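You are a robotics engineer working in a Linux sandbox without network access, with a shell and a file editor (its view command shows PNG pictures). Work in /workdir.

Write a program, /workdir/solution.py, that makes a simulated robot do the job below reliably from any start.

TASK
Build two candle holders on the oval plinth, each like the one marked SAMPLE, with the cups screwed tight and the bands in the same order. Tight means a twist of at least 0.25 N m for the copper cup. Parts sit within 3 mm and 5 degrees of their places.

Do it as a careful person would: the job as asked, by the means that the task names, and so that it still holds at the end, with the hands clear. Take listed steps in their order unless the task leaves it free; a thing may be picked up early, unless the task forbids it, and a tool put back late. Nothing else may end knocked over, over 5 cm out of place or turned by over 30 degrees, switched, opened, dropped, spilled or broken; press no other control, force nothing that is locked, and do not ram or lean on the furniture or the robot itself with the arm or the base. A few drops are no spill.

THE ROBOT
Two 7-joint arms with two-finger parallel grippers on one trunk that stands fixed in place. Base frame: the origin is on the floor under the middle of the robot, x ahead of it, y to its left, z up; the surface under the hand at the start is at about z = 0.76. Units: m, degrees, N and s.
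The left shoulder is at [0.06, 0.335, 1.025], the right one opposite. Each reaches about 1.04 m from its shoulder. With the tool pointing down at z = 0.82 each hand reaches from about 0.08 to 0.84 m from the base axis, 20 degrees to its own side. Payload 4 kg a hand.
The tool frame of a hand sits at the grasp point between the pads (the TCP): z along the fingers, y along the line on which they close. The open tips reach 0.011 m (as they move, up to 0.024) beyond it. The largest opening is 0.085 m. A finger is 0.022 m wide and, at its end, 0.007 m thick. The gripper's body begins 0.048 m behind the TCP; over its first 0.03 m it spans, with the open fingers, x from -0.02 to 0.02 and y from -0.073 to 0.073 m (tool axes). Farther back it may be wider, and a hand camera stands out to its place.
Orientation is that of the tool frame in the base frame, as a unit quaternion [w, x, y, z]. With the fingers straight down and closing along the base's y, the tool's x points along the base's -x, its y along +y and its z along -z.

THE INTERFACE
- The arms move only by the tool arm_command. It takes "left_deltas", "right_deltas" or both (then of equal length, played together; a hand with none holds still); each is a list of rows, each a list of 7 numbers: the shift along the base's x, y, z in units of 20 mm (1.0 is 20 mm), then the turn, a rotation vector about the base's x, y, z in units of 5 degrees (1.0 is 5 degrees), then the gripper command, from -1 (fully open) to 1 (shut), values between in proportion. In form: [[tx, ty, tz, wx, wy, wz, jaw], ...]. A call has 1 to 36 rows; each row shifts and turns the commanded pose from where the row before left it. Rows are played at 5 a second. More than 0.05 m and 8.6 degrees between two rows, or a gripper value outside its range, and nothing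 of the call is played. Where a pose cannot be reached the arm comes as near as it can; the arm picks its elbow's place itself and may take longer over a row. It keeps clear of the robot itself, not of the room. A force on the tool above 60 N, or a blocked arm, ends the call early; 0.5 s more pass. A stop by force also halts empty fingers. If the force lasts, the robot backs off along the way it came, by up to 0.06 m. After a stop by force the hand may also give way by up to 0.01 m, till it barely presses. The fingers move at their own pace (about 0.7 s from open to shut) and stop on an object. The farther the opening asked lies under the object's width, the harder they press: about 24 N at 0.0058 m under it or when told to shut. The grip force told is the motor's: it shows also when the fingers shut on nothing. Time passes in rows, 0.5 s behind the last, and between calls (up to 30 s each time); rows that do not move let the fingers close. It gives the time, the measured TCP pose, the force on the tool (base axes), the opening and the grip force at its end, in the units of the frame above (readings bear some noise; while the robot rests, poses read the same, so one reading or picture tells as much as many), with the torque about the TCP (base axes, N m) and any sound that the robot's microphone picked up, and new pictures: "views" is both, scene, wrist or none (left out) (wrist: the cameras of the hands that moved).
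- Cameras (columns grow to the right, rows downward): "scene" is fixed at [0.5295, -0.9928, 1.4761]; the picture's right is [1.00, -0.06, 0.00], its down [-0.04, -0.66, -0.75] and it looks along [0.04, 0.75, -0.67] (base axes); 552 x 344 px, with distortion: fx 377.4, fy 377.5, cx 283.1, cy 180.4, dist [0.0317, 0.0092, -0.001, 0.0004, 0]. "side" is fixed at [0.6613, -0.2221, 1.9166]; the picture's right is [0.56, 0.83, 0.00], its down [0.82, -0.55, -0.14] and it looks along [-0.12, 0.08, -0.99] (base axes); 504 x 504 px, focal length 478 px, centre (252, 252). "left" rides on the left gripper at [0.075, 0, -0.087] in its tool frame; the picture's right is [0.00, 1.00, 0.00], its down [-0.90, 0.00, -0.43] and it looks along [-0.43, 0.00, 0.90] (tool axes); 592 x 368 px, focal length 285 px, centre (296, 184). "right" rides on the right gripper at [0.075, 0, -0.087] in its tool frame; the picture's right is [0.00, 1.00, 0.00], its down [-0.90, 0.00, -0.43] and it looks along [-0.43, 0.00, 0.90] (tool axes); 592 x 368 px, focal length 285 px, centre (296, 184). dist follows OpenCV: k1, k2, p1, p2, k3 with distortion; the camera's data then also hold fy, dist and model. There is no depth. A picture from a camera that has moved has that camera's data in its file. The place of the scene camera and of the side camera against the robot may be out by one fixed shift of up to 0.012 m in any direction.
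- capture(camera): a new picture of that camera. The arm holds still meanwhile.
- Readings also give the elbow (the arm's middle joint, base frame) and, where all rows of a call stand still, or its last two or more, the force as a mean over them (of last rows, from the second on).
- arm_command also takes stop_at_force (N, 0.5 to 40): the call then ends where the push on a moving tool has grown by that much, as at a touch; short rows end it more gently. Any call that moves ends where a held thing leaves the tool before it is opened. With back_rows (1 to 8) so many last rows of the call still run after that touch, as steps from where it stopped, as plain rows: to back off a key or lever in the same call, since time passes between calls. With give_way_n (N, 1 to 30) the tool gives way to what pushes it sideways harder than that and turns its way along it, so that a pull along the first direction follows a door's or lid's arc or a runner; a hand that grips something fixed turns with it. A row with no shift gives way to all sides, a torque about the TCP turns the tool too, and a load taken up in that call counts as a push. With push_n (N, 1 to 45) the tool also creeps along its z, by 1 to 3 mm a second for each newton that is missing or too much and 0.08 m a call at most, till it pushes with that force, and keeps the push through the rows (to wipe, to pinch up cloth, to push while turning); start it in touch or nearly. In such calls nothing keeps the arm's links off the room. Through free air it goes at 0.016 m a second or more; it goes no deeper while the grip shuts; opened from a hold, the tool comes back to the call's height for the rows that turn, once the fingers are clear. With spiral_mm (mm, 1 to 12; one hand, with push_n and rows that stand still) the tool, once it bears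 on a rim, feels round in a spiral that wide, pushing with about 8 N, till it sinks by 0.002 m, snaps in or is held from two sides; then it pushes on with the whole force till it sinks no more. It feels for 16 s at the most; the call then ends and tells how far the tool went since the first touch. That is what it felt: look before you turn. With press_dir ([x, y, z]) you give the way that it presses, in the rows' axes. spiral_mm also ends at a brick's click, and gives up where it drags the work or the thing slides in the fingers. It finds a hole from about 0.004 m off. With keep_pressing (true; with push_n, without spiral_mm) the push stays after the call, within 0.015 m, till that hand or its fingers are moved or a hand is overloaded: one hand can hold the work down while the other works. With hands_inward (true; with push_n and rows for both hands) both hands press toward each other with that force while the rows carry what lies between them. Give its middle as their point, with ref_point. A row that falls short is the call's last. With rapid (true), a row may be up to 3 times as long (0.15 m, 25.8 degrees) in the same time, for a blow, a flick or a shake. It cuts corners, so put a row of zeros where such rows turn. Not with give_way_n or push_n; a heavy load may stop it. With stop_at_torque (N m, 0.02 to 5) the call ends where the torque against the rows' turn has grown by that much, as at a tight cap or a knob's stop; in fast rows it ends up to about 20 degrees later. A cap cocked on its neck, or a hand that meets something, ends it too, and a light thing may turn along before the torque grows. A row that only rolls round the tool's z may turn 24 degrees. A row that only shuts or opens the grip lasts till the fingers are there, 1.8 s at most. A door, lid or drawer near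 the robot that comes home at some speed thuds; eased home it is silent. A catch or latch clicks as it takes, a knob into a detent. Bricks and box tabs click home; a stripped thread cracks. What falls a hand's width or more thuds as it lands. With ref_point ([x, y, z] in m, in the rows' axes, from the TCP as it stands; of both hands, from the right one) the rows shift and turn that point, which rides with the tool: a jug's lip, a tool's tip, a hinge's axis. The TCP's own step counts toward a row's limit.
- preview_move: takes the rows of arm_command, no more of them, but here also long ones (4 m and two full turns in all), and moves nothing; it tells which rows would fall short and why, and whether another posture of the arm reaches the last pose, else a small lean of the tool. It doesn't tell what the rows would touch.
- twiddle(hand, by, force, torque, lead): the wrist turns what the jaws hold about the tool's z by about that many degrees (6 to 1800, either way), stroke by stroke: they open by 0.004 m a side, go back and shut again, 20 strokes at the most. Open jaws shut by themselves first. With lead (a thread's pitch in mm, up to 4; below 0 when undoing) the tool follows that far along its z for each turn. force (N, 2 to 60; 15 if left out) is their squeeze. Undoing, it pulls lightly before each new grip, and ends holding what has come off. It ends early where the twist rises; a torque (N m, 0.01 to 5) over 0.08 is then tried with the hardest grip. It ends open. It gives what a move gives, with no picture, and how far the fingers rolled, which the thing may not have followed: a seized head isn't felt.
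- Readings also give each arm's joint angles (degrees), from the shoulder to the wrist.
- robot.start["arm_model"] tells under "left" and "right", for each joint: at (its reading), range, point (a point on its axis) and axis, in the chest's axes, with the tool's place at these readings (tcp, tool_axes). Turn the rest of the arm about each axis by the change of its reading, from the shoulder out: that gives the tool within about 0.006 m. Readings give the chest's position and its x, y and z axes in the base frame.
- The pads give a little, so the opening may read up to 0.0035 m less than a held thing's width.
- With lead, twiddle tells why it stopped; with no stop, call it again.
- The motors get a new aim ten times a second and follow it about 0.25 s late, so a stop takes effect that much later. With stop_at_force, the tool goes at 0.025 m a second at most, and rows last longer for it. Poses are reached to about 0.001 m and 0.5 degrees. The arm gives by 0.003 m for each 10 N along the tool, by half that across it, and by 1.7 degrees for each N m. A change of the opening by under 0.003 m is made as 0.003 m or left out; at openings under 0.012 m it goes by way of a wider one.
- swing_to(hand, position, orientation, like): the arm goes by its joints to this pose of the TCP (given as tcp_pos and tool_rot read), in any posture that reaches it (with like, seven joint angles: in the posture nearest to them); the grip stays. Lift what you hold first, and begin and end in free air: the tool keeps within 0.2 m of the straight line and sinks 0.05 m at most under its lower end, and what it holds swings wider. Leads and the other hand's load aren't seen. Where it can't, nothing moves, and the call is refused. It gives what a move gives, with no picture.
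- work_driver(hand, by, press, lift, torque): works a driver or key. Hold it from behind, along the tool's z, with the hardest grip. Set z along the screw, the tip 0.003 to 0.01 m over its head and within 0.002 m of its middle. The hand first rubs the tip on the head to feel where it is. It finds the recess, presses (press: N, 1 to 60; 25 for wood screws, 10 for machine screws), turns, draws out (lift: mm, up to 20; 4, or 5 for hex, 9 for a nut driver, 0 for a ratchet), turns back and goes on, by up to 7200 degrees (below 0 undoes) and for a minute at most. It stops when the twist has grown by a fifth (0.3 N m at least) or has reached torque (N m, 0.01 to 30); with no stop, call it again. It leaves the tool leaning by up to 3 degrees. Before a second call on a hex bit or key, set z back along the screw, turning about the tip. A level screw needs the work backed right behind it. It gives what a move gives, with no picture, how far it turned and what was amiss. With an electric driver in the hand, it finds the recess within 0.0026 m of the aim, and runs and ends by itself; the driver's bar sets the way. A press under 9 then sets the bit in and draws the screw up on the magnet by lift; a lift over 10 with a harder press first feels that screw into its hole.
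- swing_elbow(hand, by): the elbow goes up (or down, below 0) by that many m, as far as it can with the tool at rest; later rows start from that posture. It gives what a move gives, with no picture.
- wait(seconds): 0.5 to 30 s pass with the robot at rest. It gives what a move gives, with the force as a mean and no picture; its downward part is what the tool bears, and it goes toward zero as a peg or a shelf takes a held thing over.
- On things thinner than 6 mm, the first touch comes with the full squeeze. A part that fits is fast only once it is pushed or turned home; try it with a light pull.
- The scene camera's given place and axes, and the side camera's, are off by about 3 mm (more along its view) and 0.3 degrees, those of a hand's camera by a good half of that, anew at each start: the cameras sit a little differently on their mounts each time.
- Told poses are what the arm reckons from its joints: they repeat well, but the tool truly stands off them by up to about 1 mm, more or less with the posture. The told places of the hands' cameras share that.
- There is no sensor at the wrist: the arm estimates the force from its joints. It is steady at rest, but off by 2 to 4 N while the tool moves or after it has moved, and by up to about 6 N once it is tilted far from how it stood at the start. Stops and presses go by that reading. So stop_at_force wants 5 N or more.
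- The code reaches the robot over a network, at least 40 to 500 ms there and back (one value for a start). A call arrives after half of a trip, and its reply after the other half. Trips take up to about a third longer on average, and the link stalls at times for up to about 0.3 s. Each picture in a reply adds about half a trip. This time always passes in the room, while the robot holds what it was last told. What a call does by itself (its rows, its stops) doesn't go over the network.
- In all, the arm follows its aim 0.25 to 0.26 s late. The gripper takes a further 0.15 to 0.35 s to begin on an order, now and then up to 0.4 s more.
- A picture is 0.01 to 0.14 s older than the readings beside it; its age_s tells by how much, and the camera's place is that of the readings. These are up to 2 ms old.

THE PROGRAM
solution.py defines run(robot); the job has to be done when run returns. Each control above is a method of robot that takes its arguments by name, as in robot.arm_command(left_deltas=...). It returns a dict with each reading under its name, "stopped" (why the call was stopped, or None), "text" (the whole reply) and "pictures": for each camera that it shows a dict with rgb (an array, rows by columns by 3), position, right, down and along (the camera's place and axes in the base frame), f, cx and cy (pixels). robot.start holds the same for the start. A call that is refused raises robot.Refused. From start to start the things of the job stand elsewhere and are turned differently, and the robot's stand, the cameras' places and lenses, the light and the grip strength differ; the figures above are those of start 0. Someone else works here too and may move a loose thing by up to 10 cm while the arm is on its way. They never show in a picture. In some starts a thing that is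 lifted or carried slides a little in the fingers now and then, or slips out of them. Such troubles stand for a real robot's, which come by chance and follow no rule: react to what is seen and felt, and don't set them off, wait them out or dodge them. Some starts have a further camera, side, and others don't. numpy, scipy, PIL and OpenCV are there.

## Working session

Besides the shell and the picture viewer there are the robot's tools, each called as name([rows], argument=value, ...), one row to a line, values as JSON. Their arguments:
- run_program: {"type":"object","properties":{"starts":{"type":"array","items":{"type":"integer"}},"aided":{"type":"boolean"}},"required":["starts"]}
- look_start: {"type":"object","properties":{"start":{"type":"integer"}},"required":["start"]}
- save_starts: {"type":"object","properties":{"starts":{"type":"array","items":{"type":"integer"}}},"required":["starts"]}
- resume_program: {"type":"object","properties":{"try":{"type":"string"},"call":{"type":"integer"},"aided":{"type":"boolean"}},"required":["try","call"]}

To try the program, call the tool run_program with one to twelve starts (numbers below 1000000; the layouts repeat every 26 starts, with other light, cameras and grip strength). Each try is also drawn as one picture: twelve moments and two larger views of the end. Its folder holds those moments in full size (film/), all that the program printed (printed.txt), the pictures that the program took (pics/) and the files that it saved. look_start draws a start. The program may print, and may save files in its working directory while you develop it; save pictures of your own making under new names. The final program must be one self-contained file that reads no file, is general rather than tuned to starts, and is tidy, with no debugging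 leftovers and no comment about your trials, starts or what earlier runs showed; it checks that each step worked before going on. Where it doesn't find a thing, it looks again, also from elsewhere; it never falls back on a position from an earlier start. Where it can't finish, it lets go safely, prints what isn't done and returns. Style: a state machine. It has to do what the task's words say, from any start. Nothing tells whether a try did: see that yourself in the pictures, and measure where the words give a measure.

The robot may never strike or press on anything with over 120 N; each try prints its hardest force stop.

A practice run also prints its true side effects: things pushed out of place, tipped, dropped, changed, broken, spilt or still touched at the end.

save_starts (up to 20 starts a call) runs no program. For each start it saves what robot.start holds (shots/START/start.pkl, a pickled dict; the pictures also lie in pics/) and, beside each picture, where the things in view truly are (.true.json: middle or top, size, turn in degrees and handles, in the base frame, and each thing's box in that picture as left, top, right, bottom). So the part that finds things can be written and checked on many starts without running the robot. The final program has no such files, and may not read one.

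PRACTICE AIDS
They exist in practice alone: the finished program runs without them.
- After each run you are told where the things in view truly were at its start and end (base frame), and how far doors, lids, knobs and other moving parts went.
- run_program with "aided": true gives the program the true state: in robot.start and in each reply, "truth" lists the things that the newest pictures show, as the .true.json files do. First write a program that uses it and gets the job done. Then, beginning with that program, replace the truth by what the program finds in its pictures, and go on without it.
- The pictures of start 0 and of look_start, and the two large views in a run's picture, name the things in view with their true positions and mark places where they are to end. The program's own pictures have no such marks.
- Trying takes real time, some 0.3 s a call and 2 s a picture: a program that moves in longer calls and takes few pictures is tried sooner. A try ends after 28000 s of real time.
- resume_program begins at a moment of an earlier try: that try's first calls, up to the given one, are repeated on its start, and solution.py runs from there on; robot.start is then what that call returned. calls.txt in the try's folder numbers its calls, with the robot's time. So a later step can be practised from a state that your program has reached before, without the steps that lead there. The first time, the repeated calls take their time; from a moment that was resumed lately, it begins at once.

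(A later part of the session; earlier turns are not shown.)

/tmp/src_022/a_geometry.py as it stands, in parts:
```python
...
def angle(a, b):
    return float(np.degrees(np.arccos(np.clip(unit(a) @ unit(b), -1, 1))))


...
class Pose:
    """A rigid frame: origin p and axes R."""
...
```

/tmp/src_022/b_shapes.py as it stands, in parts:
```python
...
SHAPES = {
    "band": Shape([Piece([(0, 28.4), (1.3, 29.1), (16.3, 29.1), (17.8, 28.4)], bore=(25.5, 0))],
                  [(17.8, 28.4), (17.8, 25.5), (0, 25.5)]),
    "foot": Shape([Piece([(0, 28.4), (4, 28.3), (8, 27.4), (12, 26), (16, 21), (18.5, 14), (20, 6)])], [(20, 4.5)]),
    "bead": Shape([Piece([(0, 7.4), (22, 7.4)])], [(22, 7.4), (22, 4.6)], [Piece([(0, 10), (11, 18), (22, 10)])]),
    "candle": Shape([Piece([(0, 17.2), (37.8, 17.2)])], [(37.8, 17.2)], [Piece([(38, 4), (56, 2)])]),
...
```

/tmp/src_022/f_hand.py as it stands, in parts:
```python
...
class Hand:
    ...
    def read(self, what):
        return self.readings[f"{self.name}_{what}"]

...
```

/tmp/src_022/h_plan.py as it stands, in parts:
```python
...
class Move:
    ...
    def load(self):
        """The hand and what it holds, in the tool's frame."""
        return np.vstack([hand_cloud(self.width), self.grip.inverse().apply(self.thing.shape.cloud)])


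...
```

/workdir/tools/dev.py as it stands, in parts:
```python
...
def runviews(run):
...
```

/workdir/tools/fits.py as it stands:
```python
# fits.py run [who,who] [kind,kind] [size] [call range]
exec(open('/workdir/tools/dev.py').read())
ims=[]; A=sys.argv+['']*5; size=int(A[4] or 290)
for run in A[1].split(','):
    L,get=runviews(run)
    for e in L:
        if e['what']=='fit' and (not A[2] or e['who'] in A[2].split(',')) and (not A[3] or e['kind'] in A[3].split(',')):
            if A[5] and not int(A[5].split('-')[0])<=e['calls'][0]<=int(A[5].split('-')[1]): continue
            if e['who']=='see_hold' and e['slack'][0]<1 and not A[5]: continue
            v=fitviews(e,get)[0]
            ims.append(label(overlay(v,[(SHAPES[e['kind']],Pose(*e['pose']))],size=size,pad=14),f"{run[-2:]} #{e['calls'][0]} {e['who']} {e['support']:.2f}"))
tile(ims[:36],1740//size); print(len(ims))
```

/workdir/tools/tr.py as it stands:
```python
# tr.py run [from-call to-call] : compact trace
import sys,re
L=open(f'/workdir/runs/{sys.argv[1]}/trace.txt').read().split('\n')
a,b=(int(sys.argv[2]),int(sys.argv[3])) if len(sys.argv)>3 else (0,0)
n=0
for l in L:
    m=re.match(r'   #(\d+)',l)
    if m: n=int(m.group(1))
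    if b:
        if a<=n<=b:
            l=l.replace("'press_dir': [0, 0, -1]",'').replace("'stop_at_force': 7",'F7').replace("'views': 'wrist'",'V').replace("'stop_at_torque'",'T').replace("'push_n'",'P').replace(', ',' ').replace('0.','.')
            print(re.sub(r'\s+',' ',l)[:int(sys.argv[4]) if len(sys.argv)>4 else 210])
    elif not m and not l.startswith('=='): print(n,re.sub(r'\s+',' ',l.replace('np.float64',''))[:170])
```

View /workdir/view/a.png

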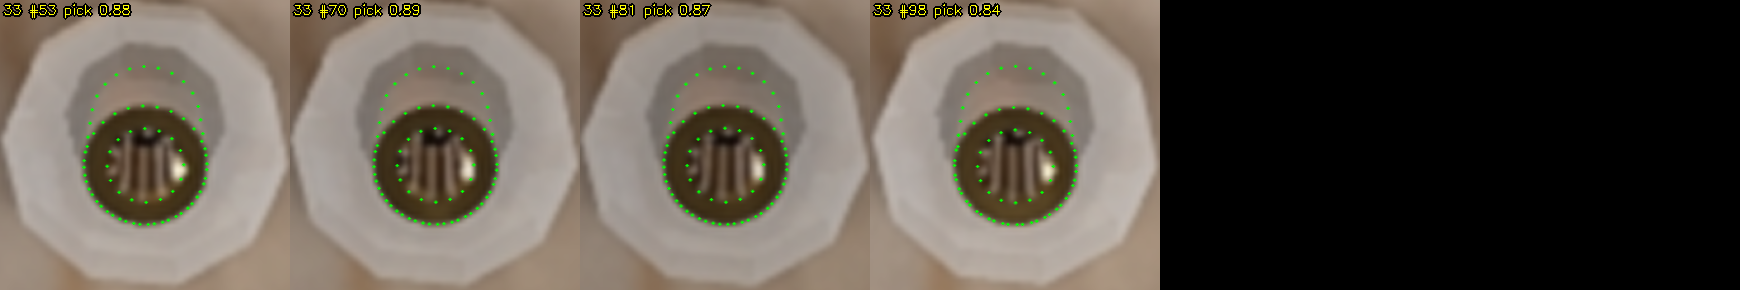

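```bash
cd /workdir; python3 tools/tr.py 022_start30 | grep -v "see_hold \|see_holder\|see_seated" | cut -c1-200 | tail -62
```

```text
15  parts [('foot', [0.667, 0.33], 0.9, ''), ('foot', [0.768, -0.072], 0.9, ''), ('candle', [0.584, 0.153], 0.9, ''), ('pink band', [0.61, 0.443], 0.86, ''), ('candle', [0.6
18  move left foot [0.6675 0.3299 0.76 ] -> [0.7459 0.0331 0.776 ] tilt 15 rolls -45 0 cost 2.64 None cpu 0.3
19  fit pick foot p [0.6671 0.3299 0.76 ] moved [-0.4 -0. -0. ] tilt 0.0 sup 0.78
35  move right foot [ 0.7681 -0.0716 0.7603] -> [0.6364 0.0326 0.776 ] tilt 15 rolls -45 0 cost 2.75 None cpu 0.3
37  fit pick foot p [ 0.7678 -0.0712 0.7602] moved [-0.3 -0.5 -0.1] tilt 0.0 sup 0.75
53  move left bead [0.5503 0.0241 0.7599] -> [0.7461 0.0335 0.796 ] tilt 15 rolls -45 0 cost 0.52 None cpu 0.5
54  fit pick bead p [0.5504 0.0237 0.7599] moved [ 0.1 -0.4 0. ] tilt 0.0 sup 0.88
59 !! line_up Trouble('the left arm was stopped: stopped in row 7 (left hand): the held thing left the tool; the commanded pose is now the measured one')
70  parts [('candle', [0.584, 0.153], 0.91, ''), ('candle', [0.63, -0.185], 0.9, ''), ('pink band', [0.609, 0.443], 0.86, ''), ('silver band', [0.735, 0.479], 0.85, ''), ('p
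71  move right bead [ 0.6716 -0.3118 0.7599] -> [0.7457 0.0334 0.796 ] tilt 15 rolls 30 0 cost 1.03 None cpu 0.1
72  fit pick bead p [ 0.6712 -0.3128 0.7598] moved [-0.4 0. -0.1] tilt 0.0 sup 0.90
86  parts [('candle', [0.63, -0.186], 0.91, ''), ('pink band', [0.61, 0.443], 0.87, ''), ('silver band', [0.735, 0.479], 0.86, ''), ('candle', [0.584, 0.153], 0.85, ''), ('s
87  move right bead [ 0.6714 -0.3125 0.7599] -> [0.7459 0.0336 0.796 ] tilt 15 rolls 30 0 cost 1.04 None cpu 0.1
88  fit pick bead p [ 0.6715 -0.3127 0.7599] moved [ 0.1 -0.2 -0.1] tilt 0.0 sup 0.87
98  parts [('candle', [0.63, -0.186], 0.91, ''), ('candle', [0.584, 0.153], 0.89, ''), ('pink band', [0.609, 0.443], 0.86, ''), ('silver band', [0.587, 0.324], 0.86, ''), ('
99  move right bead [ 0.6715 -0.3123 0.76 ] -> [0.7458 0.0333 0.796 ] tilt 15 rolls 30 0 cost 1.03 None cpu 0.1
100  fit pick bead p [ 0.6714 -0.3125 0.7599] moved [-0.1 -0.2 -0.1] tilt 0.0 sup 0.89
115  parts [('candle', [0.63, -0.186], 0.88, ''), ('candle', [0.584, 0.153], 0.84, ''), ('silver band', [0.524, -0.148], 0.83, ''), ('silver band', [0.736, 0.479], 0.83, ''),
116  move right bead [ 0.6715 -0.3123 0.7599] -> [0.7459 0.0335 0.796 ] tilt 15 rolls 30 0 cost 1.04 None cpu 0.1
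117  fit pick bead p [ 0.6713 -0.3128 0.7598] moved [-0.2 0.5 -0.1] tilt 0.0 sup 0.88
133  move left cup [0.8258 0.3465 0.7896] -> [0.6244 0.2286 0.76 ] tilt -50 rolls -49 -89 cost 0.51 None cpu 1.8
134  fit pick cup p [0.8248 0.3469 0.7891] moved [ 0. 0.4 -0.5] tilt 93.0 sup 0.80
144  move left cup [0.6244 0.2286 0.76 ] -> [0.7444 0.0336 0.818 ] tilt 25 rolls -45 0 cost 2.25 ((45.0), (-45.0)) cpu 1.3
145  fit pick cup p [0.6244 0.23 0.7603] moved [0. 0.4 0.3] tilt 0.0 sup 0.87
195 !! put_on Trouble("the cup doesn't go on")
209  parts [('pink band', [0.61, 0.443], 0.89, ''), ('candle', [0.63, -0.186], 0.88, ''), ('candle', [0.584, 0.153], 0.87, ''), ('silver band', [0.587, 0.324], 0.84, ''), ('s
211  move left cup [0.6299 0.2323 0.7599] -> [0.745 0.0362 0.818 ] tilt 25 rolls -45 0 cost 2.25 ((45.0), (-45.0)) cpu 1.2
212  fit pick cup p [0.63 0.2328 0.7602] moved [0.1 0.5 0.4] tilt 0.0 sup 0.88
352 !! check Trouble('the left arm fell short')
363  parts [('candle', [0.63, -0.186], 0.86, ''), ('silver band', [0.582, -0.261], 0.84, ''), ('pink band', [0.517, -0.063], 0.83, ''), ('silver band', [0.587, 0.324], 0.83, 
365  move left silver band [ 0.5816 -0.2613 0.7603] -> [0.7515 0.0341 0.854 ] tilt 25 rolls -15 0 cost 1.00 None cpu 0.1
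367  fit pick band p [ 0.5814 -0.2616 0.7598] moved [-0.2 -0.3 -0.6] tilt 0.0 sup 0.81
381  move left black band [ 0.6641 -0.0906 0.7603] -> [0.7535 0.0342 0.872 ] tilt 25 rolls -30 0 cost 1.01 None cpu 0.1
382  fit pick band p [ 0.6647 -0.0907 0.7613] moved [ 0.5 -0.1 0.9] tilt 0.0 sup 0.83
396  move left pink band [0.6093 0.443 0.7601] -> [0.7535 0.0342 0.89 ] tilt 25 rolls -60 0 cost 2.55 None cpu 0.2
398  fit pick band p [0.6088 0.4434 0.7595] moved [ 0.5 0.4 -0.5] tilt 0.0 sup 0.84
412  move left silver band [0.5868 0.3238 0.7599] -> [0.7532 0.0341 0.908 ] tilt 25 rolls -60 0 cost 2.55 None cpu 0.3
414  fit pick band p [0.5908 0.3133 0.7599] moved [-0. -0.5 0.1] tilt 0.0 sup 0.20
415  move left silver band [0.6805 0.3488 0.7601] -> [0.7532 0.0341 0.908 ] tilt 25 rolls -60 0 cost 2.55 None cpu 0.2
416  fit pick band p [0.6805 0.3493 0.7595] moved [ 0. -0.5 -0.6] tilt 0.0 sup 0.79
430  move left candle [ 0.6304 -0.1857 0.7606] -> [0.7523 0.034 0.915 ] tilt 25 rolls -30 0 cost 1.15 None cpu 0.1
431  fit pick candle p [ 0.6304 -0.1863 0.761 ] moved [-0. -0.6 0.4] tilt 0.0 sup 0.90
457  parts [('silver band', [0.735, 0.479], 0.84, ''), ('candle', [0.584, 0.153], 0.84, ''), ('silver band', [0.524, -0.148], 0.81, ''), ('pink band', [0.517, -0.063], 0.78, 
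467  parts [('candle', [0.584, 0.153], 0.87, ''), ('silver band', [0.736, 0.478], 0.84, ''), ('pink band', [0.517, -0.063], 0.82, ''), ('silver band', [0.523, -0.148], 0.76, 
481  parts [('candle', [0.584, 0.153], 0.86, ''), ('silver band', [0.736, 0.479], 0.83, ''), ('silver band', [0.524, -0.148], 0.82, ''), ('pink band', [0.516, -0.063], 0.8, '
483 
```

View /workdir/runs/022_start30/film.png

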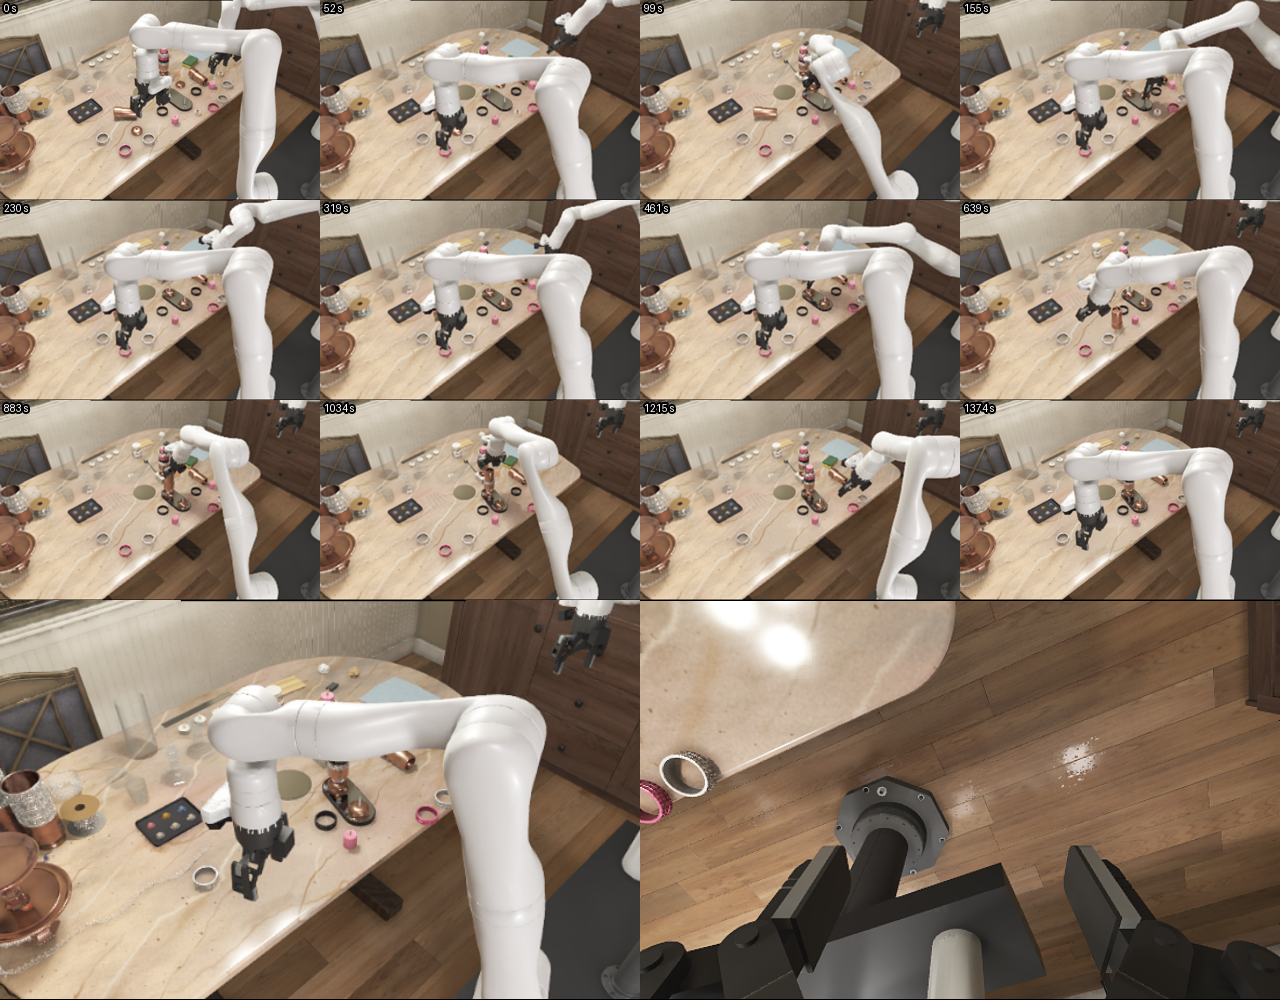

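```bash
cd /workdir; python3 tools/tr.py 022_start30 52 72 230; cat > /tmp/b1.py <<'E'
exec(open('/workdir/tools/dev.py').read())
L,get=runviews('022_start30')
for e in L:
    if e['what']=='truth' and 50<e['call']<135:
        print(e['call'],[(t['name'][:12],t['centre'],{k:v for k,v in t.items() if k not in('name','centre','box','boxes')}) for t in e['truth'] if 'bead' in t['name']][:3])
E
python3 /tmp/b1.py | cut -c1-420 | head -24
```

```text
 #52 t=180 r n=2 p [.449 -.4983 1.0594] F [-.2 1.0 -.5] T [-.07 .0 -.12] gap .0852 q [-41 18 -25 84 7 80 -6] 
 #53 preview_move every row is in reach
 move left bead [.5503 .0241 .7599] -> [.7461 .0335 .796 ] tilt 15 rolls -45 0 cost .52 None cpu .5
== pick ('bead' -1)
 #54 t=189 l n=35 {V} p [.5461 .0224 .8383] F [1.0 1.0 -.3] T [-.05 -.02 -.33] gap .0491 q [41 42 4 88 13 42 -60] 
 fit pick bead p [.5504 .0237 .7599] moved [ .1 -.4 . ] tilt .0 sup .88
 #55 t=190 l n=1 p [.5468 .0235 .8387] F [.9 1.0 -.7] T [.0 -.05 -.27] gap .0491 q [41 42 4 88 13 41 -59] 
 #56 t=191 l n=1 p [.5476 .0229 .8378] F [.9 .9 -.3] T [.07 -.02 -.21] gap .0491 q [41 42 5 88 13 41 -60] 
 #57 t=194 l n=10 {F7} p [.548 .0232 .7883] F [.9 -1.1 -1.2] T [.28 -.04 -.12] gap .0491 q [41 46 5 90 13 35 -61] 
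 #58 t=196 l n=1 p [.548 .0231 .7887] F [.8 -1.2 -1.2] T [.26 -.04 -.12] gap .036 q [41 46 5 90 13 35 -61] 
== line_up ('bead' -1)
 #59 t=198 l n=15 {V} p [.6031 .033 .871] F [.9 -.8 1.0] T [.22 -.07 -.15] gap .0 q [31 43 -2 79 13 47 -41] row 7 (left hand): the held thing left the tool; the commanded p 
!! line_up Trouble('the left arm was stopped: stopped in row 7 (left hand): the held thing left the tool; the commanded pose is now the measured one')
== recover ('bead' -1)
 #60 t=200 l n=1 p [.6031 .0329 .8712] F [.7 -.9 .4] T [.22 -.13 -.14] gap .0488 q [31 43 -2 79 13 47 -41] [('heard' 'thud')]
 #61 t=201 l n=5 p [.6027 .0327 .9008] F [.5 -3.1 -1.1] T [.6 -.15 -.11] gap .0488 q [31 41 -3 77 12 51 -40] 
 #62 t=209 l n=32 p [.4494 .5001 1.0601] F [-.9 -.7 .6] T [.31 -.36 -.04] gap .0488 q [-22 16 2 85 -1 79 2] 
== survey ('bead' -1)
 #63 t=210 l n=1 p [.4495 .4999 1.06] F [-.9 -.7 .6] T [.3 -.36 -.03] gap .0852 q [-22 16 2 85 -1 79 2] 
 #64 t=215 l n=22 {V} p [.5593 .1994 1.0393] F [1.8 -1.3 .1] T [.51 .2 -.16] gap .0852 q [12 14 -10 98 16 45 -30] 
 #65 t=219 l n=17 {V} p [.5593 .4202 1.0392] F [1.9 -1.3 .3] T [.34 .16 -.2] gap .0852 q [-20 12 -7 100 -6 43 17] 
 #66 t=222 l n=11 p [.4494 .5 1.0604] F [.3 -2.2 -2.4] T [.52 -.06 -.16] gap .0852 q [-24 16 -1 85 0 79 1] 
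 #67 t=223 r n=1 p [.4491 -.4982 1.0594] F [-1.0 .8 -.8] T [-.08 -.17 -.09] gap .0852 q [-41 18 -25 84 7 80 -6] 
 #68 t=230 r n=33 {V} p [.5596 .0007 1.0396] F [-1.1 1.1 -1.7] T [-.06 -.36 -.27] gap .0852 q [24 30 -31 78 38 63 -62] 
 #69 t=235 r n=17 {V} p [.5594 -.2205 1.0391] F [-.7 1.6 -1.2] T [-.1 -.16 -.29] gap .0852 q [-10 16 -34 98 25 47 -35] 
 #70 t=239 r n=17 {V} p [.5591 -.4506 1.0392] F [1.2 2.3 -.1] T [-.23 .18 -.33] gap .0852 q [-47 16 -36 98 5 43 11] 
 parts [('candle' [.584 .153] .91 '') ('candle' [.63 -.185] .9 '') ('pink band' [.609 .443] .86 '') ('silver band' [.735 .479] .85 '') ('pink band' [.516 -.062] .83 '') ('silver band' [.581 -.261] .83 '') ('silver band' [.586 .324
== choose ('bead' -1)
 #71 preview_move every row is in reach
 move right bead [ .6716 -.3118 .7599] -> [.7457 .0334 .796 ] tilt 15 rolls 30 0 cost 1.03 None cpu .1
== pick ('bead' -1)
 #72 t=250 r n=20 {V} p [.6683 -.3137 .8383] F [-1.0 .3 -.3] T [.0 -.22 -.14] gap .0484 q [-21 49 -33 82 24 43 17] 
 fit pick bead p [ .6712 -.3128 .7598] moved [-.4 . -.1] tilt .0 sup .90
== survey ('bead' -1)
54 [('crystal bead', [0.55, 0.024, 0.771], {'size': [0.036, 0.034, 0.022], 'yaw': -41.0, 'tilt': 0, 'foot_top_z': [0.76, 0.782]}), ('crystal bead', [0.672, -0.313, 0.771], {'size': [0.036, 0.034, 0.022], 'yaw': 56.0, 'tilt': 0, 'foot_top_z': [0.76, 0.782]})]
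59 [('crystal bead', [0.383, 0.107, 0.31], {'size': [0.036, 0.034, 0.022], 'yaw': -12.0, 'tilt': 93, 'foot_top_z': [0.285, 0.335]}), ('crystal bead', [0.672, -0.313, 0.771], {'size': [0.036, 0.034, 0.022], 'yaw': 56.0, 'tilt': 0, 'foot_top_z': [0.76, 0.782]})]
64 [('crystal bead', [0.189, -0.063, 0.057], {'size': [0.036, 0.034, 0.022], 'yaw': 74.0, 'tilt': 180, 'foot_top_z': [0.046, 0.068]}), ('crystal bead', [0.672, -0.313, 0.771], {'size': [0.036, 0.034, 0.022], 'yaw': 56.0, 'tilt': 0, 'foot_top_z': [0.76, 0.782]})]
65 [('crystal bead', [0.189, -0.063, 0.057], {'size': [0.036, 0.034, 0.022], 'yaw': 74.0, 'tilt': 180, 'foot_top_z': [0.046, 0.068]}), ('crystal bead', [0.672, -0.313, 0.771], {'size': [0.036, 0.034, 0.022], 'yaw': 56.0, 'tilt': 0, 'foot_top_z': [0.76, 0.782]})]
68 [('crystal bead', [0.189, -0.063, 0.057], {'size': [0.036, 0.034, 0.022], 'yaw': 74.0, 'tilt': 180, 'foot_top_z': [0.046, 0.068]}), ('crystal bead', [0.672, -0.313, 0.771], {'size': [0.036, 0.034, 0.022], 'yaw': 56.0, 'tilt': 0, 'foot_top_z': [0.76, 0.782]})]
69 [('crystal bead', [0.189, -0.063, 0.057], {'size': [0.036, 0.034, 0.022], 'yaw': 74.0, 'tilt': 180, 'foot_top_z': [0.046, 0.068]}), ('crystal bead', [0.672, -0.313, 0.771], {'size': [0.036, 0.034, 0.022], 'yaw': 56.0, 'tilt': 0, 'foot_top_z': [0.76, 0.782]})]
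70 [('crystal bead', [0.189, -0.063, 0.057], {'size': [0.036, 0.034, 0.022], 'yaw': 74.0, 'tilt': 180, 'foot_top_z': [0.046, 0.068]}), ('crystal bead', [0.672, -0.313, 0.771], {'size': [0.036, 0.034, 0.022], 'yaw': 56.0, 'tilt': 0, 'foot_top_z': [0.76, 0.782]})]
72 [('crystal bead', [0.189, -0.063, 0.057], {'size': [0.036, 0.034, 0.022], 'yaw': 74.0, 'tilt': 180, 'foot_top_z': [0.046, 0.068]}), ('crystal bead', [0.672, -0.313, 0.771], {'size': [0.036, 0.034, 0.022], 'yaw': 56.0, 'tilt': 0, 'foot_top_z': [0.76, 0.782]})]
75 [('crystal bead', [0.189, -0.063, 0.057], {'size': [0.036, 0.034, 0.022], 'yaw': 74.0, 'tilt': 180, 'foot_top_z': [0.046, 0.068]}), ('crystal bead', [0.672, -0.313, 0.771], {'size': [0.036, 0.034, 0.022], 'yaw': 56.0, 'tilt': 0, 'foot_top_z': [0.76, 0.782]})]
76 [('crystal bead', [0.189, -0.063, 0.057], {'size': [0.036, 0.034, 0.022], 'yaw': 74.0, 'tilt': 180, 'foot_top_z': [0.046, 0.068]}), ('crystal bead', [0.672, -0.313, 0.771], {'size': [0.036, 0.034, 0.022], 'yaw': 56.0, 'tilt': 0, 'foot_top_z': [0.76, 0.782]})]
77 [('crystal bead', [0.189, -0.063, 0.057], {'size': [0.036, 0.034, 0.022], 'yaw': 74.0, 'tilt': 180, 'foot_top_z': [0.046, 0.068]}), ('crystal bead', [0.672, -0.313, 0.771], {'size': [0.036, 0.034, 0.022], 'yaw': 56.0, 'tilt': 0, 'foot_top_z': [0.76, 0.782]})]
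78 [('crystal bead', [0.189, -0.063, 0.057], {'size': [0.036, 0.034, 0.022], 'yaw': 74.0, 'tilt': 180, 'foot_top_z': [0.046, 0.068]}), ('crystal bead', [0.672, -0.313, 0.771], {'size': [0.036, 0.034, 0.022], 'yaw': 56.0, 'tilt': 0, 'foot_top_z': [0.76, 0.782]})]
81 [('crystal bead', [0.189, -0.063, 0.057], {'size': [0.036, 0.034, 0.022], 'yaw': 74.0, 'tilt': 180, 'foot_top_z': [0.046, 0.068]}), ('crystal bead', [0.672, -0.313, 0.771], {'size': [0.036, 0.034, 0.022], 'yaw': 56.0, 'tilt': 0, 'foot_top_z': [0.76, 0.782]})]
82 [('crystal bead', [0.189, -0.063, 0.057], {'size': [0.036, 0.034, 0.022], 'yaw': 74.0, 'tilt': 180, 'foot_top_z': [0.046, 0.068]}), ('crystal bead', [0.672, -0.313, 0.771], {'size': [0.036, 0.034, 0.022], 'yaw': 56.0, 'tilt': 0, 'foot_top_z': [0.76, 0.782]})]
83 [('crystal bead', [0.189, -0.063, 0.057], {'size': [0.036, 0.034, 0.022], 'yaw': 74.0, 'tilt': 180, 'foot_top_z': [0.046, 0.068]}), ('crystal bead', [0.672, -0.313, 0.771], {'size': [0.036, 0.034, 0.022], 'yaw': 56.0, 'tilt': 0, 'foot_top_z': [0.76, 0.782]})]
84 [('crystal bead', [0.189, -0.063, 0.057], {'size': [0.036, 0.034, 0.022], 'yaw': 74.0, 'tilt': 180, 'foot_top_z': [0.046, 0.068]}), ('crystal bead', [0.672, -0.313, 0.771], {'size': [0.036, 0.034, 0.022], 'yaw': 56.0, 'tilt': 0, 'foot_top_z': [0.76, 0.782]})]
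85 [('crystal bead', [0.189, -0.063, 0.057], {'size': [0.036, 0.034, 0.022], 'yaw': 74.0, 'tilt': 180, 'foot_top_z': [0.046, 0.068]}), ('crystal bead', [0.672, -0.313, 0.771], {'size': [0.036, 0.034, 0.022], 'yaw': 56.0, 'tilt': 0, 'foot_top_z': [0.76, 0.782]})]
86 [('crystal bead', [0.189, -0.063, 0.057], {'size': [0.036, 0.034, 0.022], 'yaw': 74.0, 'tilt': 180, 'foot_top_z': [0.046, 0.068]}), ('crystal bead', [0.672, -0.313, 0.771], {'size': [0.036, 0.034, 0.022], 'yaw': 56.0, 'tilt': 0, 'foot_top_z': [0.76, 0.782]})]
88 [('crystal bead', [0.189, -0.063, 0.057], {'size': [0.036, 0.034, 0.022], 'yaw': 74.0, 'tilt': 180, 'foot_top_z': [0.046, 0.068]}), ('crystal bead', [0.672, -0.313, 0.771], {'size': [0.036, 0.034, 0.022], 'yaw': 56.0, 'tilt': 0, 'foot_top_z': [0.76, 0.782]})]
92 [('crystal bead', [0.189, -0.063, 0.057], {'size': [0.036, 0.034, 0.022], 'yaw': 74.0, 'tilt': 180, 'foot_top_z': [0.046, 0.068]}), ('crystal bead', [0.672, -0.313, 0.771], {'size': [0.036, 0.034, 0.022], 'yaw': 56.0, 'tilt': 0, 'foot_top_z': [0.76, 0.782]})]
93 [('crystal bead', [0.189, -0.063, 0.057], {'size': [0.036, 0.034, 0.022], 'yaw': 74.0, 'tilt': 180, 'foot_top_z': [0.046, 0.068]}), ('crystal bead', [0.672, -0.313, 0.771], {'size': [0.036, 0.034, 0.022], 'yaw': 56.0, 'tilt': 0, 'foot_top_z': [0.76, 0.782]})]
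96 [('crystal bead', [0.189, -0.063, 0.057], {'size': [0.036, 0.034, 0.022], 'yaw': 74.0, 'tilt': 180, 'foot_top_z': [0.046, 0.068]}), ('crystal bead', [0.672, -0.313, 0.771], {'size': [0.036, 0.034, 0.022], 'yaw': 56.0, 'tilt': 0, 'foot_top_z': [0.76, 0.782]})]
97 [('crystal bead', [0.189, -0.063, 0.057], {'size': [0.036, 0.034, 0.022], 'yaw': 74.0, 'tilt': 180, 'foot_top_z': [0.046, 0.068]}), ('crystal bead', [0.672, -0.313, 0.771], {'size': [0.036, 0.034, 0.022], 'yaw': 56.0, 'tilt': 0, 'foot_top_z': [0.76, 0.782]})]
98 [('crystal bead', [0.189, -0.063, 0.057], {'size': [0.036, 0.034, 0.022], 'yaw': 74.0, 'tilt': 180, 'foot_top_z': [0.046, 0.068]}), ('crystal bead', [0.672, -0.313, 0.771], {'size': [0.036, 0.034, 0.022], 'yaw': 56.0, 'tilt': 0, 'foot_top_z': [0.76, 0.782]})]
```

```bash
cd /workdir; python3 tools/tr.py 022_start30 144 175 190 | cut -c1-190
```

```text
 #144 preview_move every row is in reach
 move left cup [.6244 .2286 .76 ] -> [.7444 .0336 .818 ] tilt 25 rolls -45 0 cost 2.25 (np.float64(45.0) np.float64(-45.0)) cpu 1.3
== pick ('cup' -1)
 #145 t=517 l n=23 {V} p [.6212 .2257 .9107] F [1.6 -.5 -.2] T [.24 .17 -.05] gap .0628 q [27 34 8 92 24 42 -71] 
 fit pick cup p [.6244 .23 .7603] moved [. .4 .3] tilt .0 sup .87
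 #146 t=519 l n=1 p [.6202 .2279 .9103] F [1.2 -.4 1.8] T [.08 .31 -.1] gap .0628 q [26 33 8 93 24 41 -70] 
 #147 t=520 l n=1 p [.6217 .2277 .9106] F [1.8 -.8 1.8] T [.06 .3 -.06] gap .0628 q [26 33 8 93 24 42 -70] 
 #148 t=523 l n=10 {F7} p [.6209 .2276 .8612] F [-.1 .5 2.3] T [-.02 .14 -.21] gap .0628 q [28 38 10 96 25 35 -74] 
 #149 t=525 l n=1 p [.6212 .2276 .8619] F [-.3 -.2 1.4] T [.03 .02 -.31] gap .0488 q [27 38 9 96 26 35 -75] 
== line_up ('cup' -1)
 #150 t=528 l n=16 {V} p [.6987 .0537 .9441] F [1.7 -.4 -3.9] T [.3 -.04 -.27] gap .0488 q [12 43 -22 71 23 45 -15] 
 fit see_hold cup p [.7027 .0524 .8425] moved [ .3 -. -. ] tilt .1 sup .47
 fit see_hold cup p [.6996 .0546 .8346] moved [.8 .6 1.1] tilt .7 sup .69
 fit see_holder plinth p [.6914 .0327 .7614] moved [-. -.3 .1] tilt .0 sup .83
== put_on ('cup' -1)
 #151 t=531 l n=2 p [.7459 .0333 .9444] F [1.3 -.5 -4.1] T [.15 -.08 -.35] gap .0488 q [14 50 -22 56 22 52 -12] 
 #152 t=532 l n=1 p [.7481 .0346 .9395] F [5.2 -3.2 -2.1] T [.5 .12 .19] gap .0488 q [13 51 -23 56 22 52 -11] 
 #153 t=532 l n=1 p [.7471 .0348 .9402] F [5.0 -1.8 -.9] T [.29 -.08 .12] gap .0488 q [14 50 -22 57 22 51 -12] 
 #154 t=535 l n=11 {V F7} p [.7485 .0359 .9384] F [-.8 -.4 .4] T [.31 -.21 -.16] gap .0488 q [13 50 -22 57 22 51 -11] row 10 (left hand): the force on the tool changed by as much as 
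 #155 t=538 l n=10 {V F7} p [.7483 .0359 .9384] F [-.2 -.4 1.1] T [.32 -.2 -.17] gap .0488 q [14 50 -22 58 22 50 -12] row 10 (left hand): the force on the tool changed by as much as 
 fit see_hold cup p [.7503 .0348 .8287] moved [ .5 -.5 -.2] tilt .8 sup .47
 fit see_hold cup p [.7401 .0394 .821 ] moved [ 3.5 -1.7 .2] tilt 3.3 sup .83
 #156 t=540 l n=5 p [.7485 .035 .9557] F [-1.2 .1 -2.7] T [.16 -.26 -.22] gap .0488 q [14 50 -22 56 22 52 -11] 
== line_up ('cup' -1)
 #157 t=542 l n=7 {V} p [.7071 .0518 .9613] F [1.9 -1.8 -.6] T [.53 .2 -.23] gap .0488 q [11 41 -22 73 22 40 -15] 
 fit see_hold cup p [.7055 .0523 .8437] moved [ .3 -.2 .1] tilt .3 sup .82
 fit see_hold cup p [.706 .052 .8438] moved [ .8 -.5 .2] tilt .6 sup .81
 fit see_holder plinth p [.6912 .0335 .7612] moved [-.2 -.1 -.2] tilt .0 sup .78
== put_on ('cup' -1)
 #158 t=544 l n=1 p [.7478 .0353 .9607] F [2.1 .2 -1.6] T [.05 .16 -.3] gap .0488 q [13 47 -22 61 22 46 -12] 
 #159 t=545 l n=2 p [.7486 .0356 .948] F [1.0 -1.8 -1.1] T [.49 .28 -.09] gap .0488 q [13 48 -21 62 22 45 -12] 
 #160 t=546 l n=1 p [.7485 .0357 .948] F [1.1 -1.8 -1.1] T [.45 .28 -.08] gap .0488 q [13 48 -21 62 22 45 -12] 
 #161 t=549 l n=10 {V F7} p [.749 .0362 .9441] F [-.7 -.8 2.3] T [.47 -.09 -.15] gap .0488 q [13 48 -21 63 22 43 -12] 
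 fit see_hold cup p [.7469 .037 .8265] moved [-.8 .5 .1] tilt .2 sup .79
 fit see_hold cup p [.7459 .0372 .8265] moved [ 3.4 -1.6 .6] tilt .7 sup .83
 #162 t=551 l n=4 p [.7479 .0362 .9509] F [.1 -.8 -3.9] T [.36 -.2 -.15] gap .0484 q [13 48 -22 62 22 45 -12] 
== line_up ('cup' -1)
 #163 t=553 l n=7 {V} p [.7073 .0548 .961] F [.3 -1.2 -2.8] T [.3 -.14 .08] gap .0484 q [11 41 -21 74 21 40 -14] 
 fit see_hold cup p [.7048 .0557 .8435] moved [-.1 -.1 .1] tilt .3 sup .83
 fit see_hold cup p [.7047 .0557 .8435] moved [-.2 -. .1] tilt .4 sup .83
 fit see_holder plinth p [.6906 .0347 .7612] moved [.4 .2 . ] tilt .0 sup .84
== put_on ('cup' -1)
 #164 t=555 l n=1 p [.7481 .0347 .9613] F [1.2 .0 -1.5] T [.24 -.01 -.17] gap .0484 q [13 47 -21 62 21 45 -12] 
 #165 t=556 l n=2 p [.7486 .0373 .9471] F [-1.2 2.1 -2.8] T [-.16 -.4 -.23] gap .0484 q [13 47 -21 63 21 44 -12] 
 #166 t=557 l n=1 p [.748 .0368 .9475] F [-.5 2.2 -3.2] T [-.21 -.37 -.32] gap .0484 q [13 47 -21 63 21 44 -12] 
 #167 t=560 l n=10 {V F7} p [.7487 .0356 .9441] F [.8 1.9 1.2] T [-.03 -.36 -.13] gap .0484 q [14 47 -20 64 22 42 -13] 
 fit see_hold cup p [.7472 .0367 .8266] moved [-.9 .5 . ] tilt .2 sup .83
 fit see_hold cup p [.7466 .0367 .8266] moved [-1.6 .6 . ] tilt .4 sup .86
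 #168 t=562 l n=4 p [.7483 .0355 .9517] F [1.9 -1.2 -3.0] T [.31 .05 -.35] gap .0484 q [13 47 -20 63 21 43 -12] 
== line_up ('cup' -1)
 #169 t=564 l n=7 {V} p [.7059 .0539 .9608] F [-.6 -2.4 -3.3] T [.47 -.26 .04] gap .0484 q [11 40 -22 75 23 39 -15] 
 fit see_hold cup p [.7037 .0548 .8434] moved [-.2 -. .1] tilt .3 sup .87
 fit see_hold cup p [.7036 .0548 .8435] moved [-.3 -.1 .2] tilt .4 sup .87
 fit see_holder plinth p [.6907 .0347 .7614] moved [ .1 -. .1] tilt .0 sup .84
== put_on ('cup' -1)
 #170 t=565 l n=1 p [.7473 .037 .9603] F [.6 -1.1 -2.1] T [.37 -.09 -.2] gap .0484 q [12 46 -22 63 22 44 -13] 
 #171 t=566 l n=2 p [.7469 .0367 .9477] F [1.3 1.0 -1.9] T [.21 .1 -.15] gap .0484 q [12 47 -22 65 23 42 -13] 
 #172 t=568 l n=1 p [.7468 .0367 .9477] F [1.2 .9 -2.1] T [.2 .08 -.14] gap .0484 q [12 47 -22 65 23 42 -13] 
 #173 t=570 l n=10 {V F7} p [.7467 .0362 .9441] F [2.1 -.7 .1] T [.24 .19 -.15] gap .0484 q [13 47 -21 65 23 41 -14] row 10 (left hand): the force on the tool changed by as much as 
 #174 t=572 l n=7 {V F7} p [.7473 .0369 .944] F [1.2 -.1 5.3] T [.25 .14 -.12] gap .0484 q [13 47 -21 65 23 41 -14] 
 fit see_hold cup p [.7457 .0378 .8265] moved [-.3 .2 -.1] tilt .2 sup .86
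 fit see_hold cup p [.7454 .0377 .8265] moved [-.6 .1 -.1] tilt .2 sup .86
 #175 t=575 l n=4 p [.7471 .0367 .9505] F [1.6 -1.1 -3.3] T [.36 .02 -.18] gap .0484 q [13 47 -21 64 22 42 -13] 
== line_up ('cup' -1)
```

```bash
cd /workdir; python3 tools/tr.py 022_start30 | grep -A0 "see_hold\|!!" | awk '$1>=176 && $1<=235' | cut -c1-110; python3 tools/fits.py 022_start30 see_hold,see_holder '' 290 145-163
```

```text
176  fit see_hold cup p [0.7045 0.0551 0.8432] moved [ 0.2 -0.2 0.1] tilt 0.1 sup 0.87
176  fit see_hold cup p [0.7048 0.0551 0.8432] moved [ 0.6 -0.2 0.1] tilt 0.2 sup 0.86
176  fit see_holder plinth p [0.6908 0.0349 0.7614] moved [0. 0.2 0.1] tilt 0.0 sup 0.84
181  fit see_hold cup p [0.7455 0.036 0.8263] moved [-0.4 0.3 -0. ] tilt 0.2 sup 0.86
181  fit see_hold cup p [0.7453 0.036 0.8264] moved [-0.6 0.3 -0. ] tilt 0.1 sup 0.86
183  fit see_hold cup p [0.7042 0.0547 0.8432] moved [ 0.3 -0.3 0.1] tilt 0.1 sup 0.86
183  fit see_hold cup p [0.7045 0.0546 0.8433] moved [ 0.7 -0.4 0.1] tilt 0.3 sup 0.86
183  fit see_holder plinth p [0.6907 0.0345 0.7616] moved [-0.1 -0.4 0.1] tilt 0.0 sup 0.82
188  fit see_hold cup p [0.7462 0.0344 0.8265] moved [-0.3 0.2 -0. ] tilt 0.3 sup 0.86
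188  fit see_hold cup p [0.7461 0.0344 0.8265] moved [-0.5 0.2 -0. ] tilt 0.3 sup 0.86
190  fit see_hold cup p [0.7051 0.0538 0.8425] moved [ 0.5 -0.3 -0.1] tilt 0.2 sup 0.85
190  fit see_hold cup p [0.7058 0.0537 0.8425] moved [ 1.1 -0.5 -0.1] tilt 0.6 sup 0.85
190  fit see_holder plinth p [0.6907 0.0348 0.7616] moved [0. 0.3 0.1] tilt 0.0 sup 0.83
194  fit see_hold cup p [0.7475 0.0361 0.8268] moved [-0.1 0. 0. ] tilt 0.2 sup 0.84
194  fit see_hold cup p [0.7473 0.0361 0.8268] moved [-0.2 0. 0. ] tilt 0.2 sup 0.85
195 !! put_on Trouble("the cup doesn't go on")
217  fit see_hold cup p [0.704 0.054 0.8427] moved [ 0.3 0.1 -0.2] tilt 0.2 sup 0.86
217  fit see_hold cup p [0.6978 0.0565 0.8417] moved [-0.5 0.2 -0.3] tilt 3.4 sup 0.87
217  fit see_holder plinth p [0.6908 0.0348 0.7611] moved [-0.2 0.2 0.2] tilt 0.0 sup 0.84
221  fit see_hold cup p [0.7463 0.0363 0.8217] moved [ 0.4 -0.2 -0.2] tilt 0.1 sup 0.82
221  fit see_hold cup p [0.7403 0.0389 0.8208] moved [-0.3 0.2 -0.3] tilt 3.3 sup 0.87
13
```

View /workdir/view/a.png

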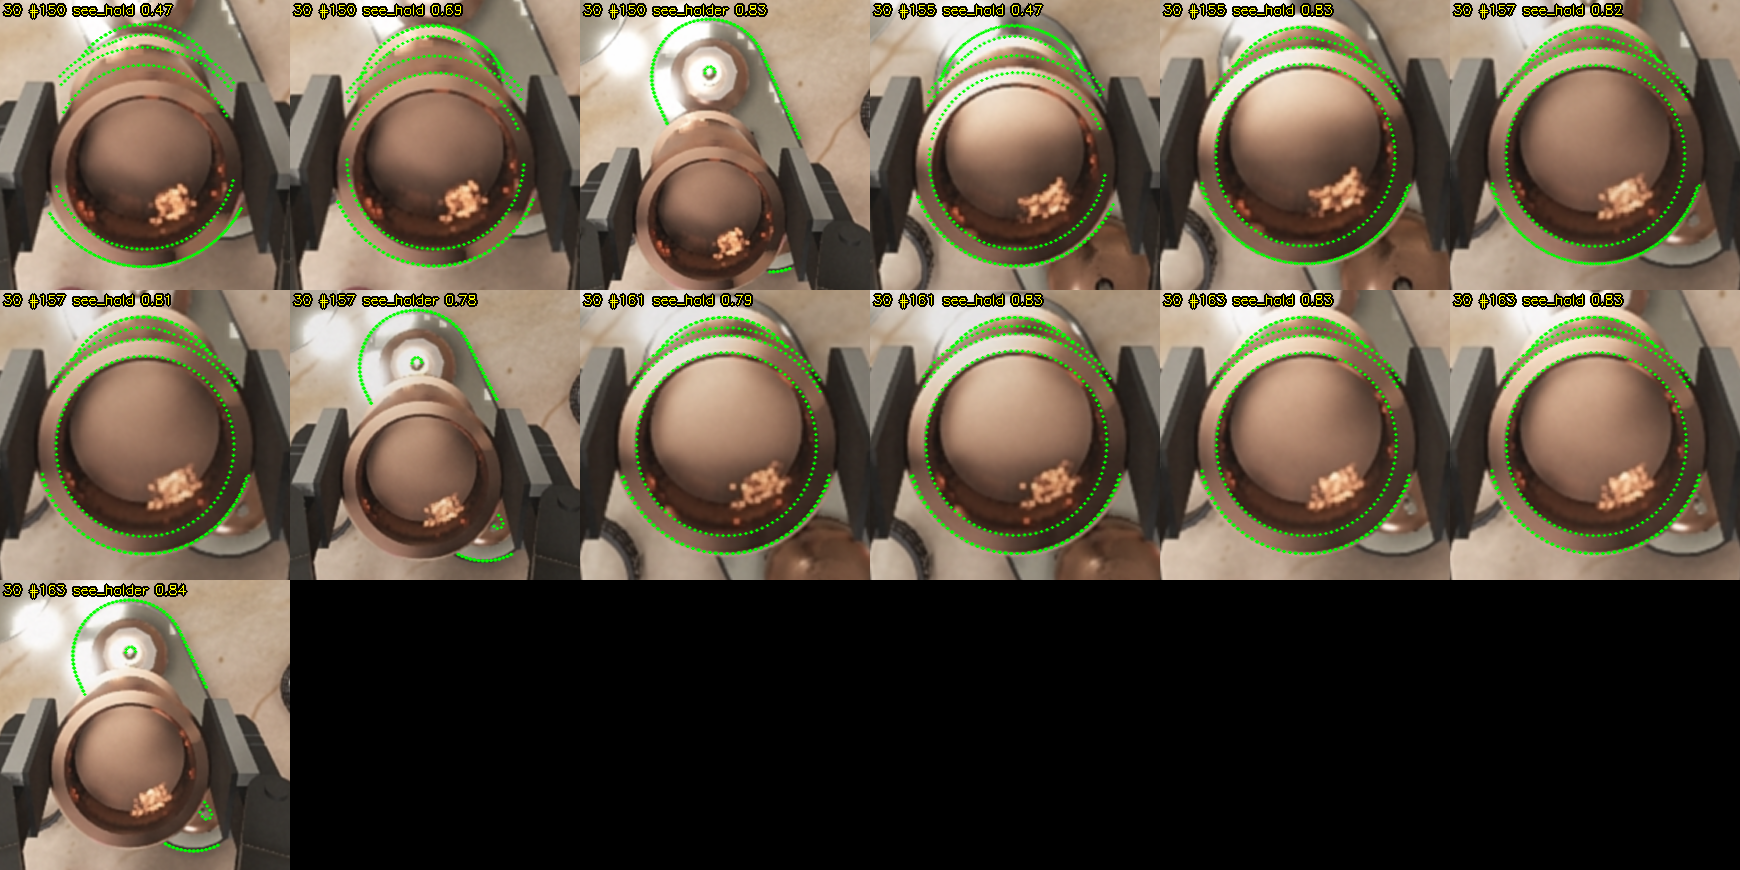

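```bash
cd /workdir; cat > tools/holds.py <<'E'
# holds.py runs... : in-hand fits where the rival matters
exec(open('/workdir/tools/dev.py').read())
import collections
S=collections.defaultdict(list)
for run in sys.argv[1:]:
    L=pickle.load(open(f'/workdir/runs/{run}/log.pkl','rb'))
    st={e['call']:e['state'] for e in L if e['what']=='view'}
    F=[e for e in L if e['what']=='fit' and e['who']=='see_hold']
    for a,b in zip(F[::2],F[1::2]):
        A,B=Pose(*a['pose']),Pose(*b['pose']); h=SHAPES[a['kind']].height
        d=(B.p-A.p)@A.R*1000; c=a['calls'][0]
        S[a['kind']].append((a['support'],b['support']))
        if b['support']>a['support']+0.06+0.005*angle(A.axis,B.axis) or a['support']<0.6:
            print(run[-7:],c,st[c],a['kind'],'%.2f %.2f'%(a['support'],b['support']),np.round(d,1),'%.1f'%angle(A.axis,B.axis))
for k,v in S.items(): print(k,len(v),np.percentile(np.array(v)[:,0],[0,5,25,50,100]).round(2))
E
python3 tools/holds.py 017_start1 017_start2 018_start{32,37,41,46} 022_start{29,30,33,42,49,60}; python3 tools/tr.py 022_start60 | grep -B32 -A3 '!! put_on' | cut -c1-120 | head -24
```

```text
_start1 22 line_up foot 0.70 0.77 [ 1.3 -0.2  2. ] 0.2
_start1 37 line_up foot 0.74 0.88 [0.2 0.3 1.4] 2.6
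_start1 52 line_up bead 0.41 0.88 [ 0.2 -0.  -5. ] 0.2
_start1 109 line_up cup 0.52 0.81 [-1.3  0.1 -3.3] 0.9
_start1 220 set_down cup 0.40 0.60 [ 0.5  0.1 -6.8] 1.1
_start2 22 line_up foot 0.65 0.73 [0.1 0.1 2.5] 2.2
_start2 39 line_up foot 0.75 0.85 [0.2 0.2 1.2] 2.4
_start2 43 put_on foot 0.69 0.80 [-0.1  0.1 -0.9] 1.5
start32 23 line_up foot 0.73 0.81 [ 0.3 -0.1  1. ] 0.7
start32 61 line_up foot 0.59 0.87 [ 0.6  0.1 -0.1] 3.4
start32 245 line_up band 0.75 0.83 [ 1.  -0.   1.4] 0.5
start32 408 put_on candle 0.76 0.93 [1.  0.  1.8] 0.2
start37 22 line_up foot 0.67 0.81 [ 0.7 -0.   1.5] 0.5
start37 205 put_on band 0.57 0.64 [-3.4 -0.1 -4.6] 7.5
start37 258 put_on band 0.58 0.59 [-3.6  0.2 -5. ] 7.2
start46 37 line_up foot 0.77 0.89 [-0.3 -0.1  0.6] 3.1
start29 26 line_up foot 0.64 0.77 [-1.5 -0.2 -1.7] 8.6
start29 42 line_up foot 0.79 0.90 [-0.  0.  1.] 2.9
start29 358 line_up candle 0.81 0.90 [ 0.  -0.  -0.9] 2.7
start30 24 line_up foot 0.79 0.90 [0.5 0.  1.1] 0.2
start30 139 set_down cup 0.54 0.87 [ 0.6  0.1 -1.9] 0.8
start30 150 line_up cup 0.47 0.69 [-3.8  0.8 -7.9] 0.6
start30 155 put_on cup 0.47 0.83 [-11.3   0.1  -7.6] 4.1
start33 27 line_up foot 0.72 0.84 [0.2 0.1 1.3] 2.2
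start42 25 line_up foot 0.71 0.85 [0.2 0.  1.6] 2.8
start42 40 line_up foot 0.71 0.82 [0.6 0.2 2. ] 2.7
start42 85 set_down candle 0.37 0.82 [-10.8  -0.  -10.2] 14.4
start42 240 set_down cup 0.64 0.72 [ 6.6 -0.3  1. ] 4.1
start42 415 line_up candle 0.71 0.90 [ 0.6 -0.   3.2] 0.2
start49 42 line_up foot 0.65 0.84 [-0.4 -0.3 -0.9] 3.1
start49 72 line_up bead 0.77 0.91 [-1.9 -0.2 -2.6] 0.4
start49 260 set_down cup 0.71 0.84 [0.4 0.  1.1] 0.7
start49 386 put_on candle 0.74 0.84 [ 1.2 -0.2  2.3] 0.9
start60 25 line_up foot 0.81 0.94 [-0.3  0.1  0.7] 3.0
start60 41 line_up foot 0.69 0.84 [-0.6  0.1  0.1] 3.4
start60 88 line_up cup 0.37 0.63 [ 11.5   0.1 -11.4] 3.1
start60 264 set_down cup 0.48 0.89 [ 0.8  0.1 -2.1] 0.5
foot 48 [0.59 0.65 0.71 0.75 0.92]
bead 42 [0.41 0.78 0.88 0.9  0.97]
candle 44 [0.37 0.65 0.79 0.85 0.96]
cup 96 [0.37 0.51 0.75 0.83 0.93]
band 168 [0.57 0.66 0.72 0.75 0.83]
93  fit see_hold cup p [0.5972 0.1485 0.8284] moved [-0. 0. 0.] tilt 0.2 sup 0.64
93  fit see_hold cup p [0.5972 0.1485 0.8284] moved [-0. 0.1 -0. ] tilt 0.2 sup 0.64
95  fit see_hold cup p [0.5535 0.1623 0.8428] moved [ 0.1 -0. -0. ] tilt 0.4 sup 0.61
95  fit see_hold cup p [0.5419 0.1664 0.833 ] moved [ 0.1 -0.1 -0.8] tilt 3.0 sup 0.55
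95  fit see_holder plinth p [0.5893 0.0938 0.7598] moved [-0.3 0.1 -0.2] tilt 0.0 sup 0.93
100  fit see_hold cup p [0.5963 0.1481 0.8284] moved [ 0. -0. 0.] tilt 0.1 sup 0.65
100  fit see_hold cup p [0.5819 0.1533 0.8237] moved [ 0.3 0.2 -0.5] tilt 5.5 sup 0.62
102  fit see_hold cup p [0.554 0.1621 0.8431] moved [ 0.1 -0. -0. ] tilt 0.4 sup 0.63
102  fit see_hold cup p [0.5422 0.1662 0.8331] moved [-0.1 -0. -0.8] tilt 3.1 sup 0.55
102  fit see_holder plinth p [0.5894 0.0935 0.7597] moved [ 0. -0.3 -0. ] tilt 0.0 sup 0.95
107  fit see_hold cup p [0.5974 0.1491 0.8285] moved [ 0. -0. 0.] tilt 0.2 sup 0.63
107  fit see_hold cup p [0.5827 0.1545 0.8241] moved [-0. 0.3 -0.3] tilt 6.1 sup 0.64
109  fit see_hold cup p [0.5537 0.1631 0.843 ] moved [-0. -0. 0.] tilt 0.2 sup 0.63
109  fit see_hold cup p [0.5422 0.1671 0.8329] moved [ 0.1 0. -0.8] tilt 2.5 sup 0.57
109  fit see_holder plinth p [0.5892 0.0937 0.7598] moved [-0.2 0.1 0. ] tilt 0.0 sup 0.94
114  fit see_hold cup p [0.5965 0.1491 0.8287] moved [ 0.1 -0. -0. ] tilt 0.2 sup 0.62
114  fit see_hold cup p [0.5818 0.1545 0.8241] moved [ 0.1 0.2 -0.4] tilt 5.7 sup 0.62
116  fit see_hold cup p [0.5536 0.1626 0.8428] moved [-0. -0. 0.] tilt 0.1 sup 0.64
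116  fit see_hold cup p [0.542 0.1665 0.8328] moved [ 0. -0.1 -0.8] tilt 2.7 sup 0.57
116  fit see_holder plinth p [0.5889 0.0937 0.7598] moved [-0.3 0. 0.1] tilt 0.0 sup 0.94
121  fit see_hold cup p [0.5952 0.1475 0.8287] moved [ 0.1 0. -0. ] tilt 0.2 sup 0.62
121  fit see_hold cup p [0.5804 0.1528 0.8241] moved [ 0. 0.3 -0.4] tilt 5.8 sup 0.61
123  fit see_hold cup p [0.5538 0.1621 0.8431] moved [-0. -0. -0.] tilt 0.2 sup 0.63
123  fit see_hold cup p [0.5421 0.1661 0.8331] moved [-0.1 0. -0.8] tilt 2.8 sup 0.56
```

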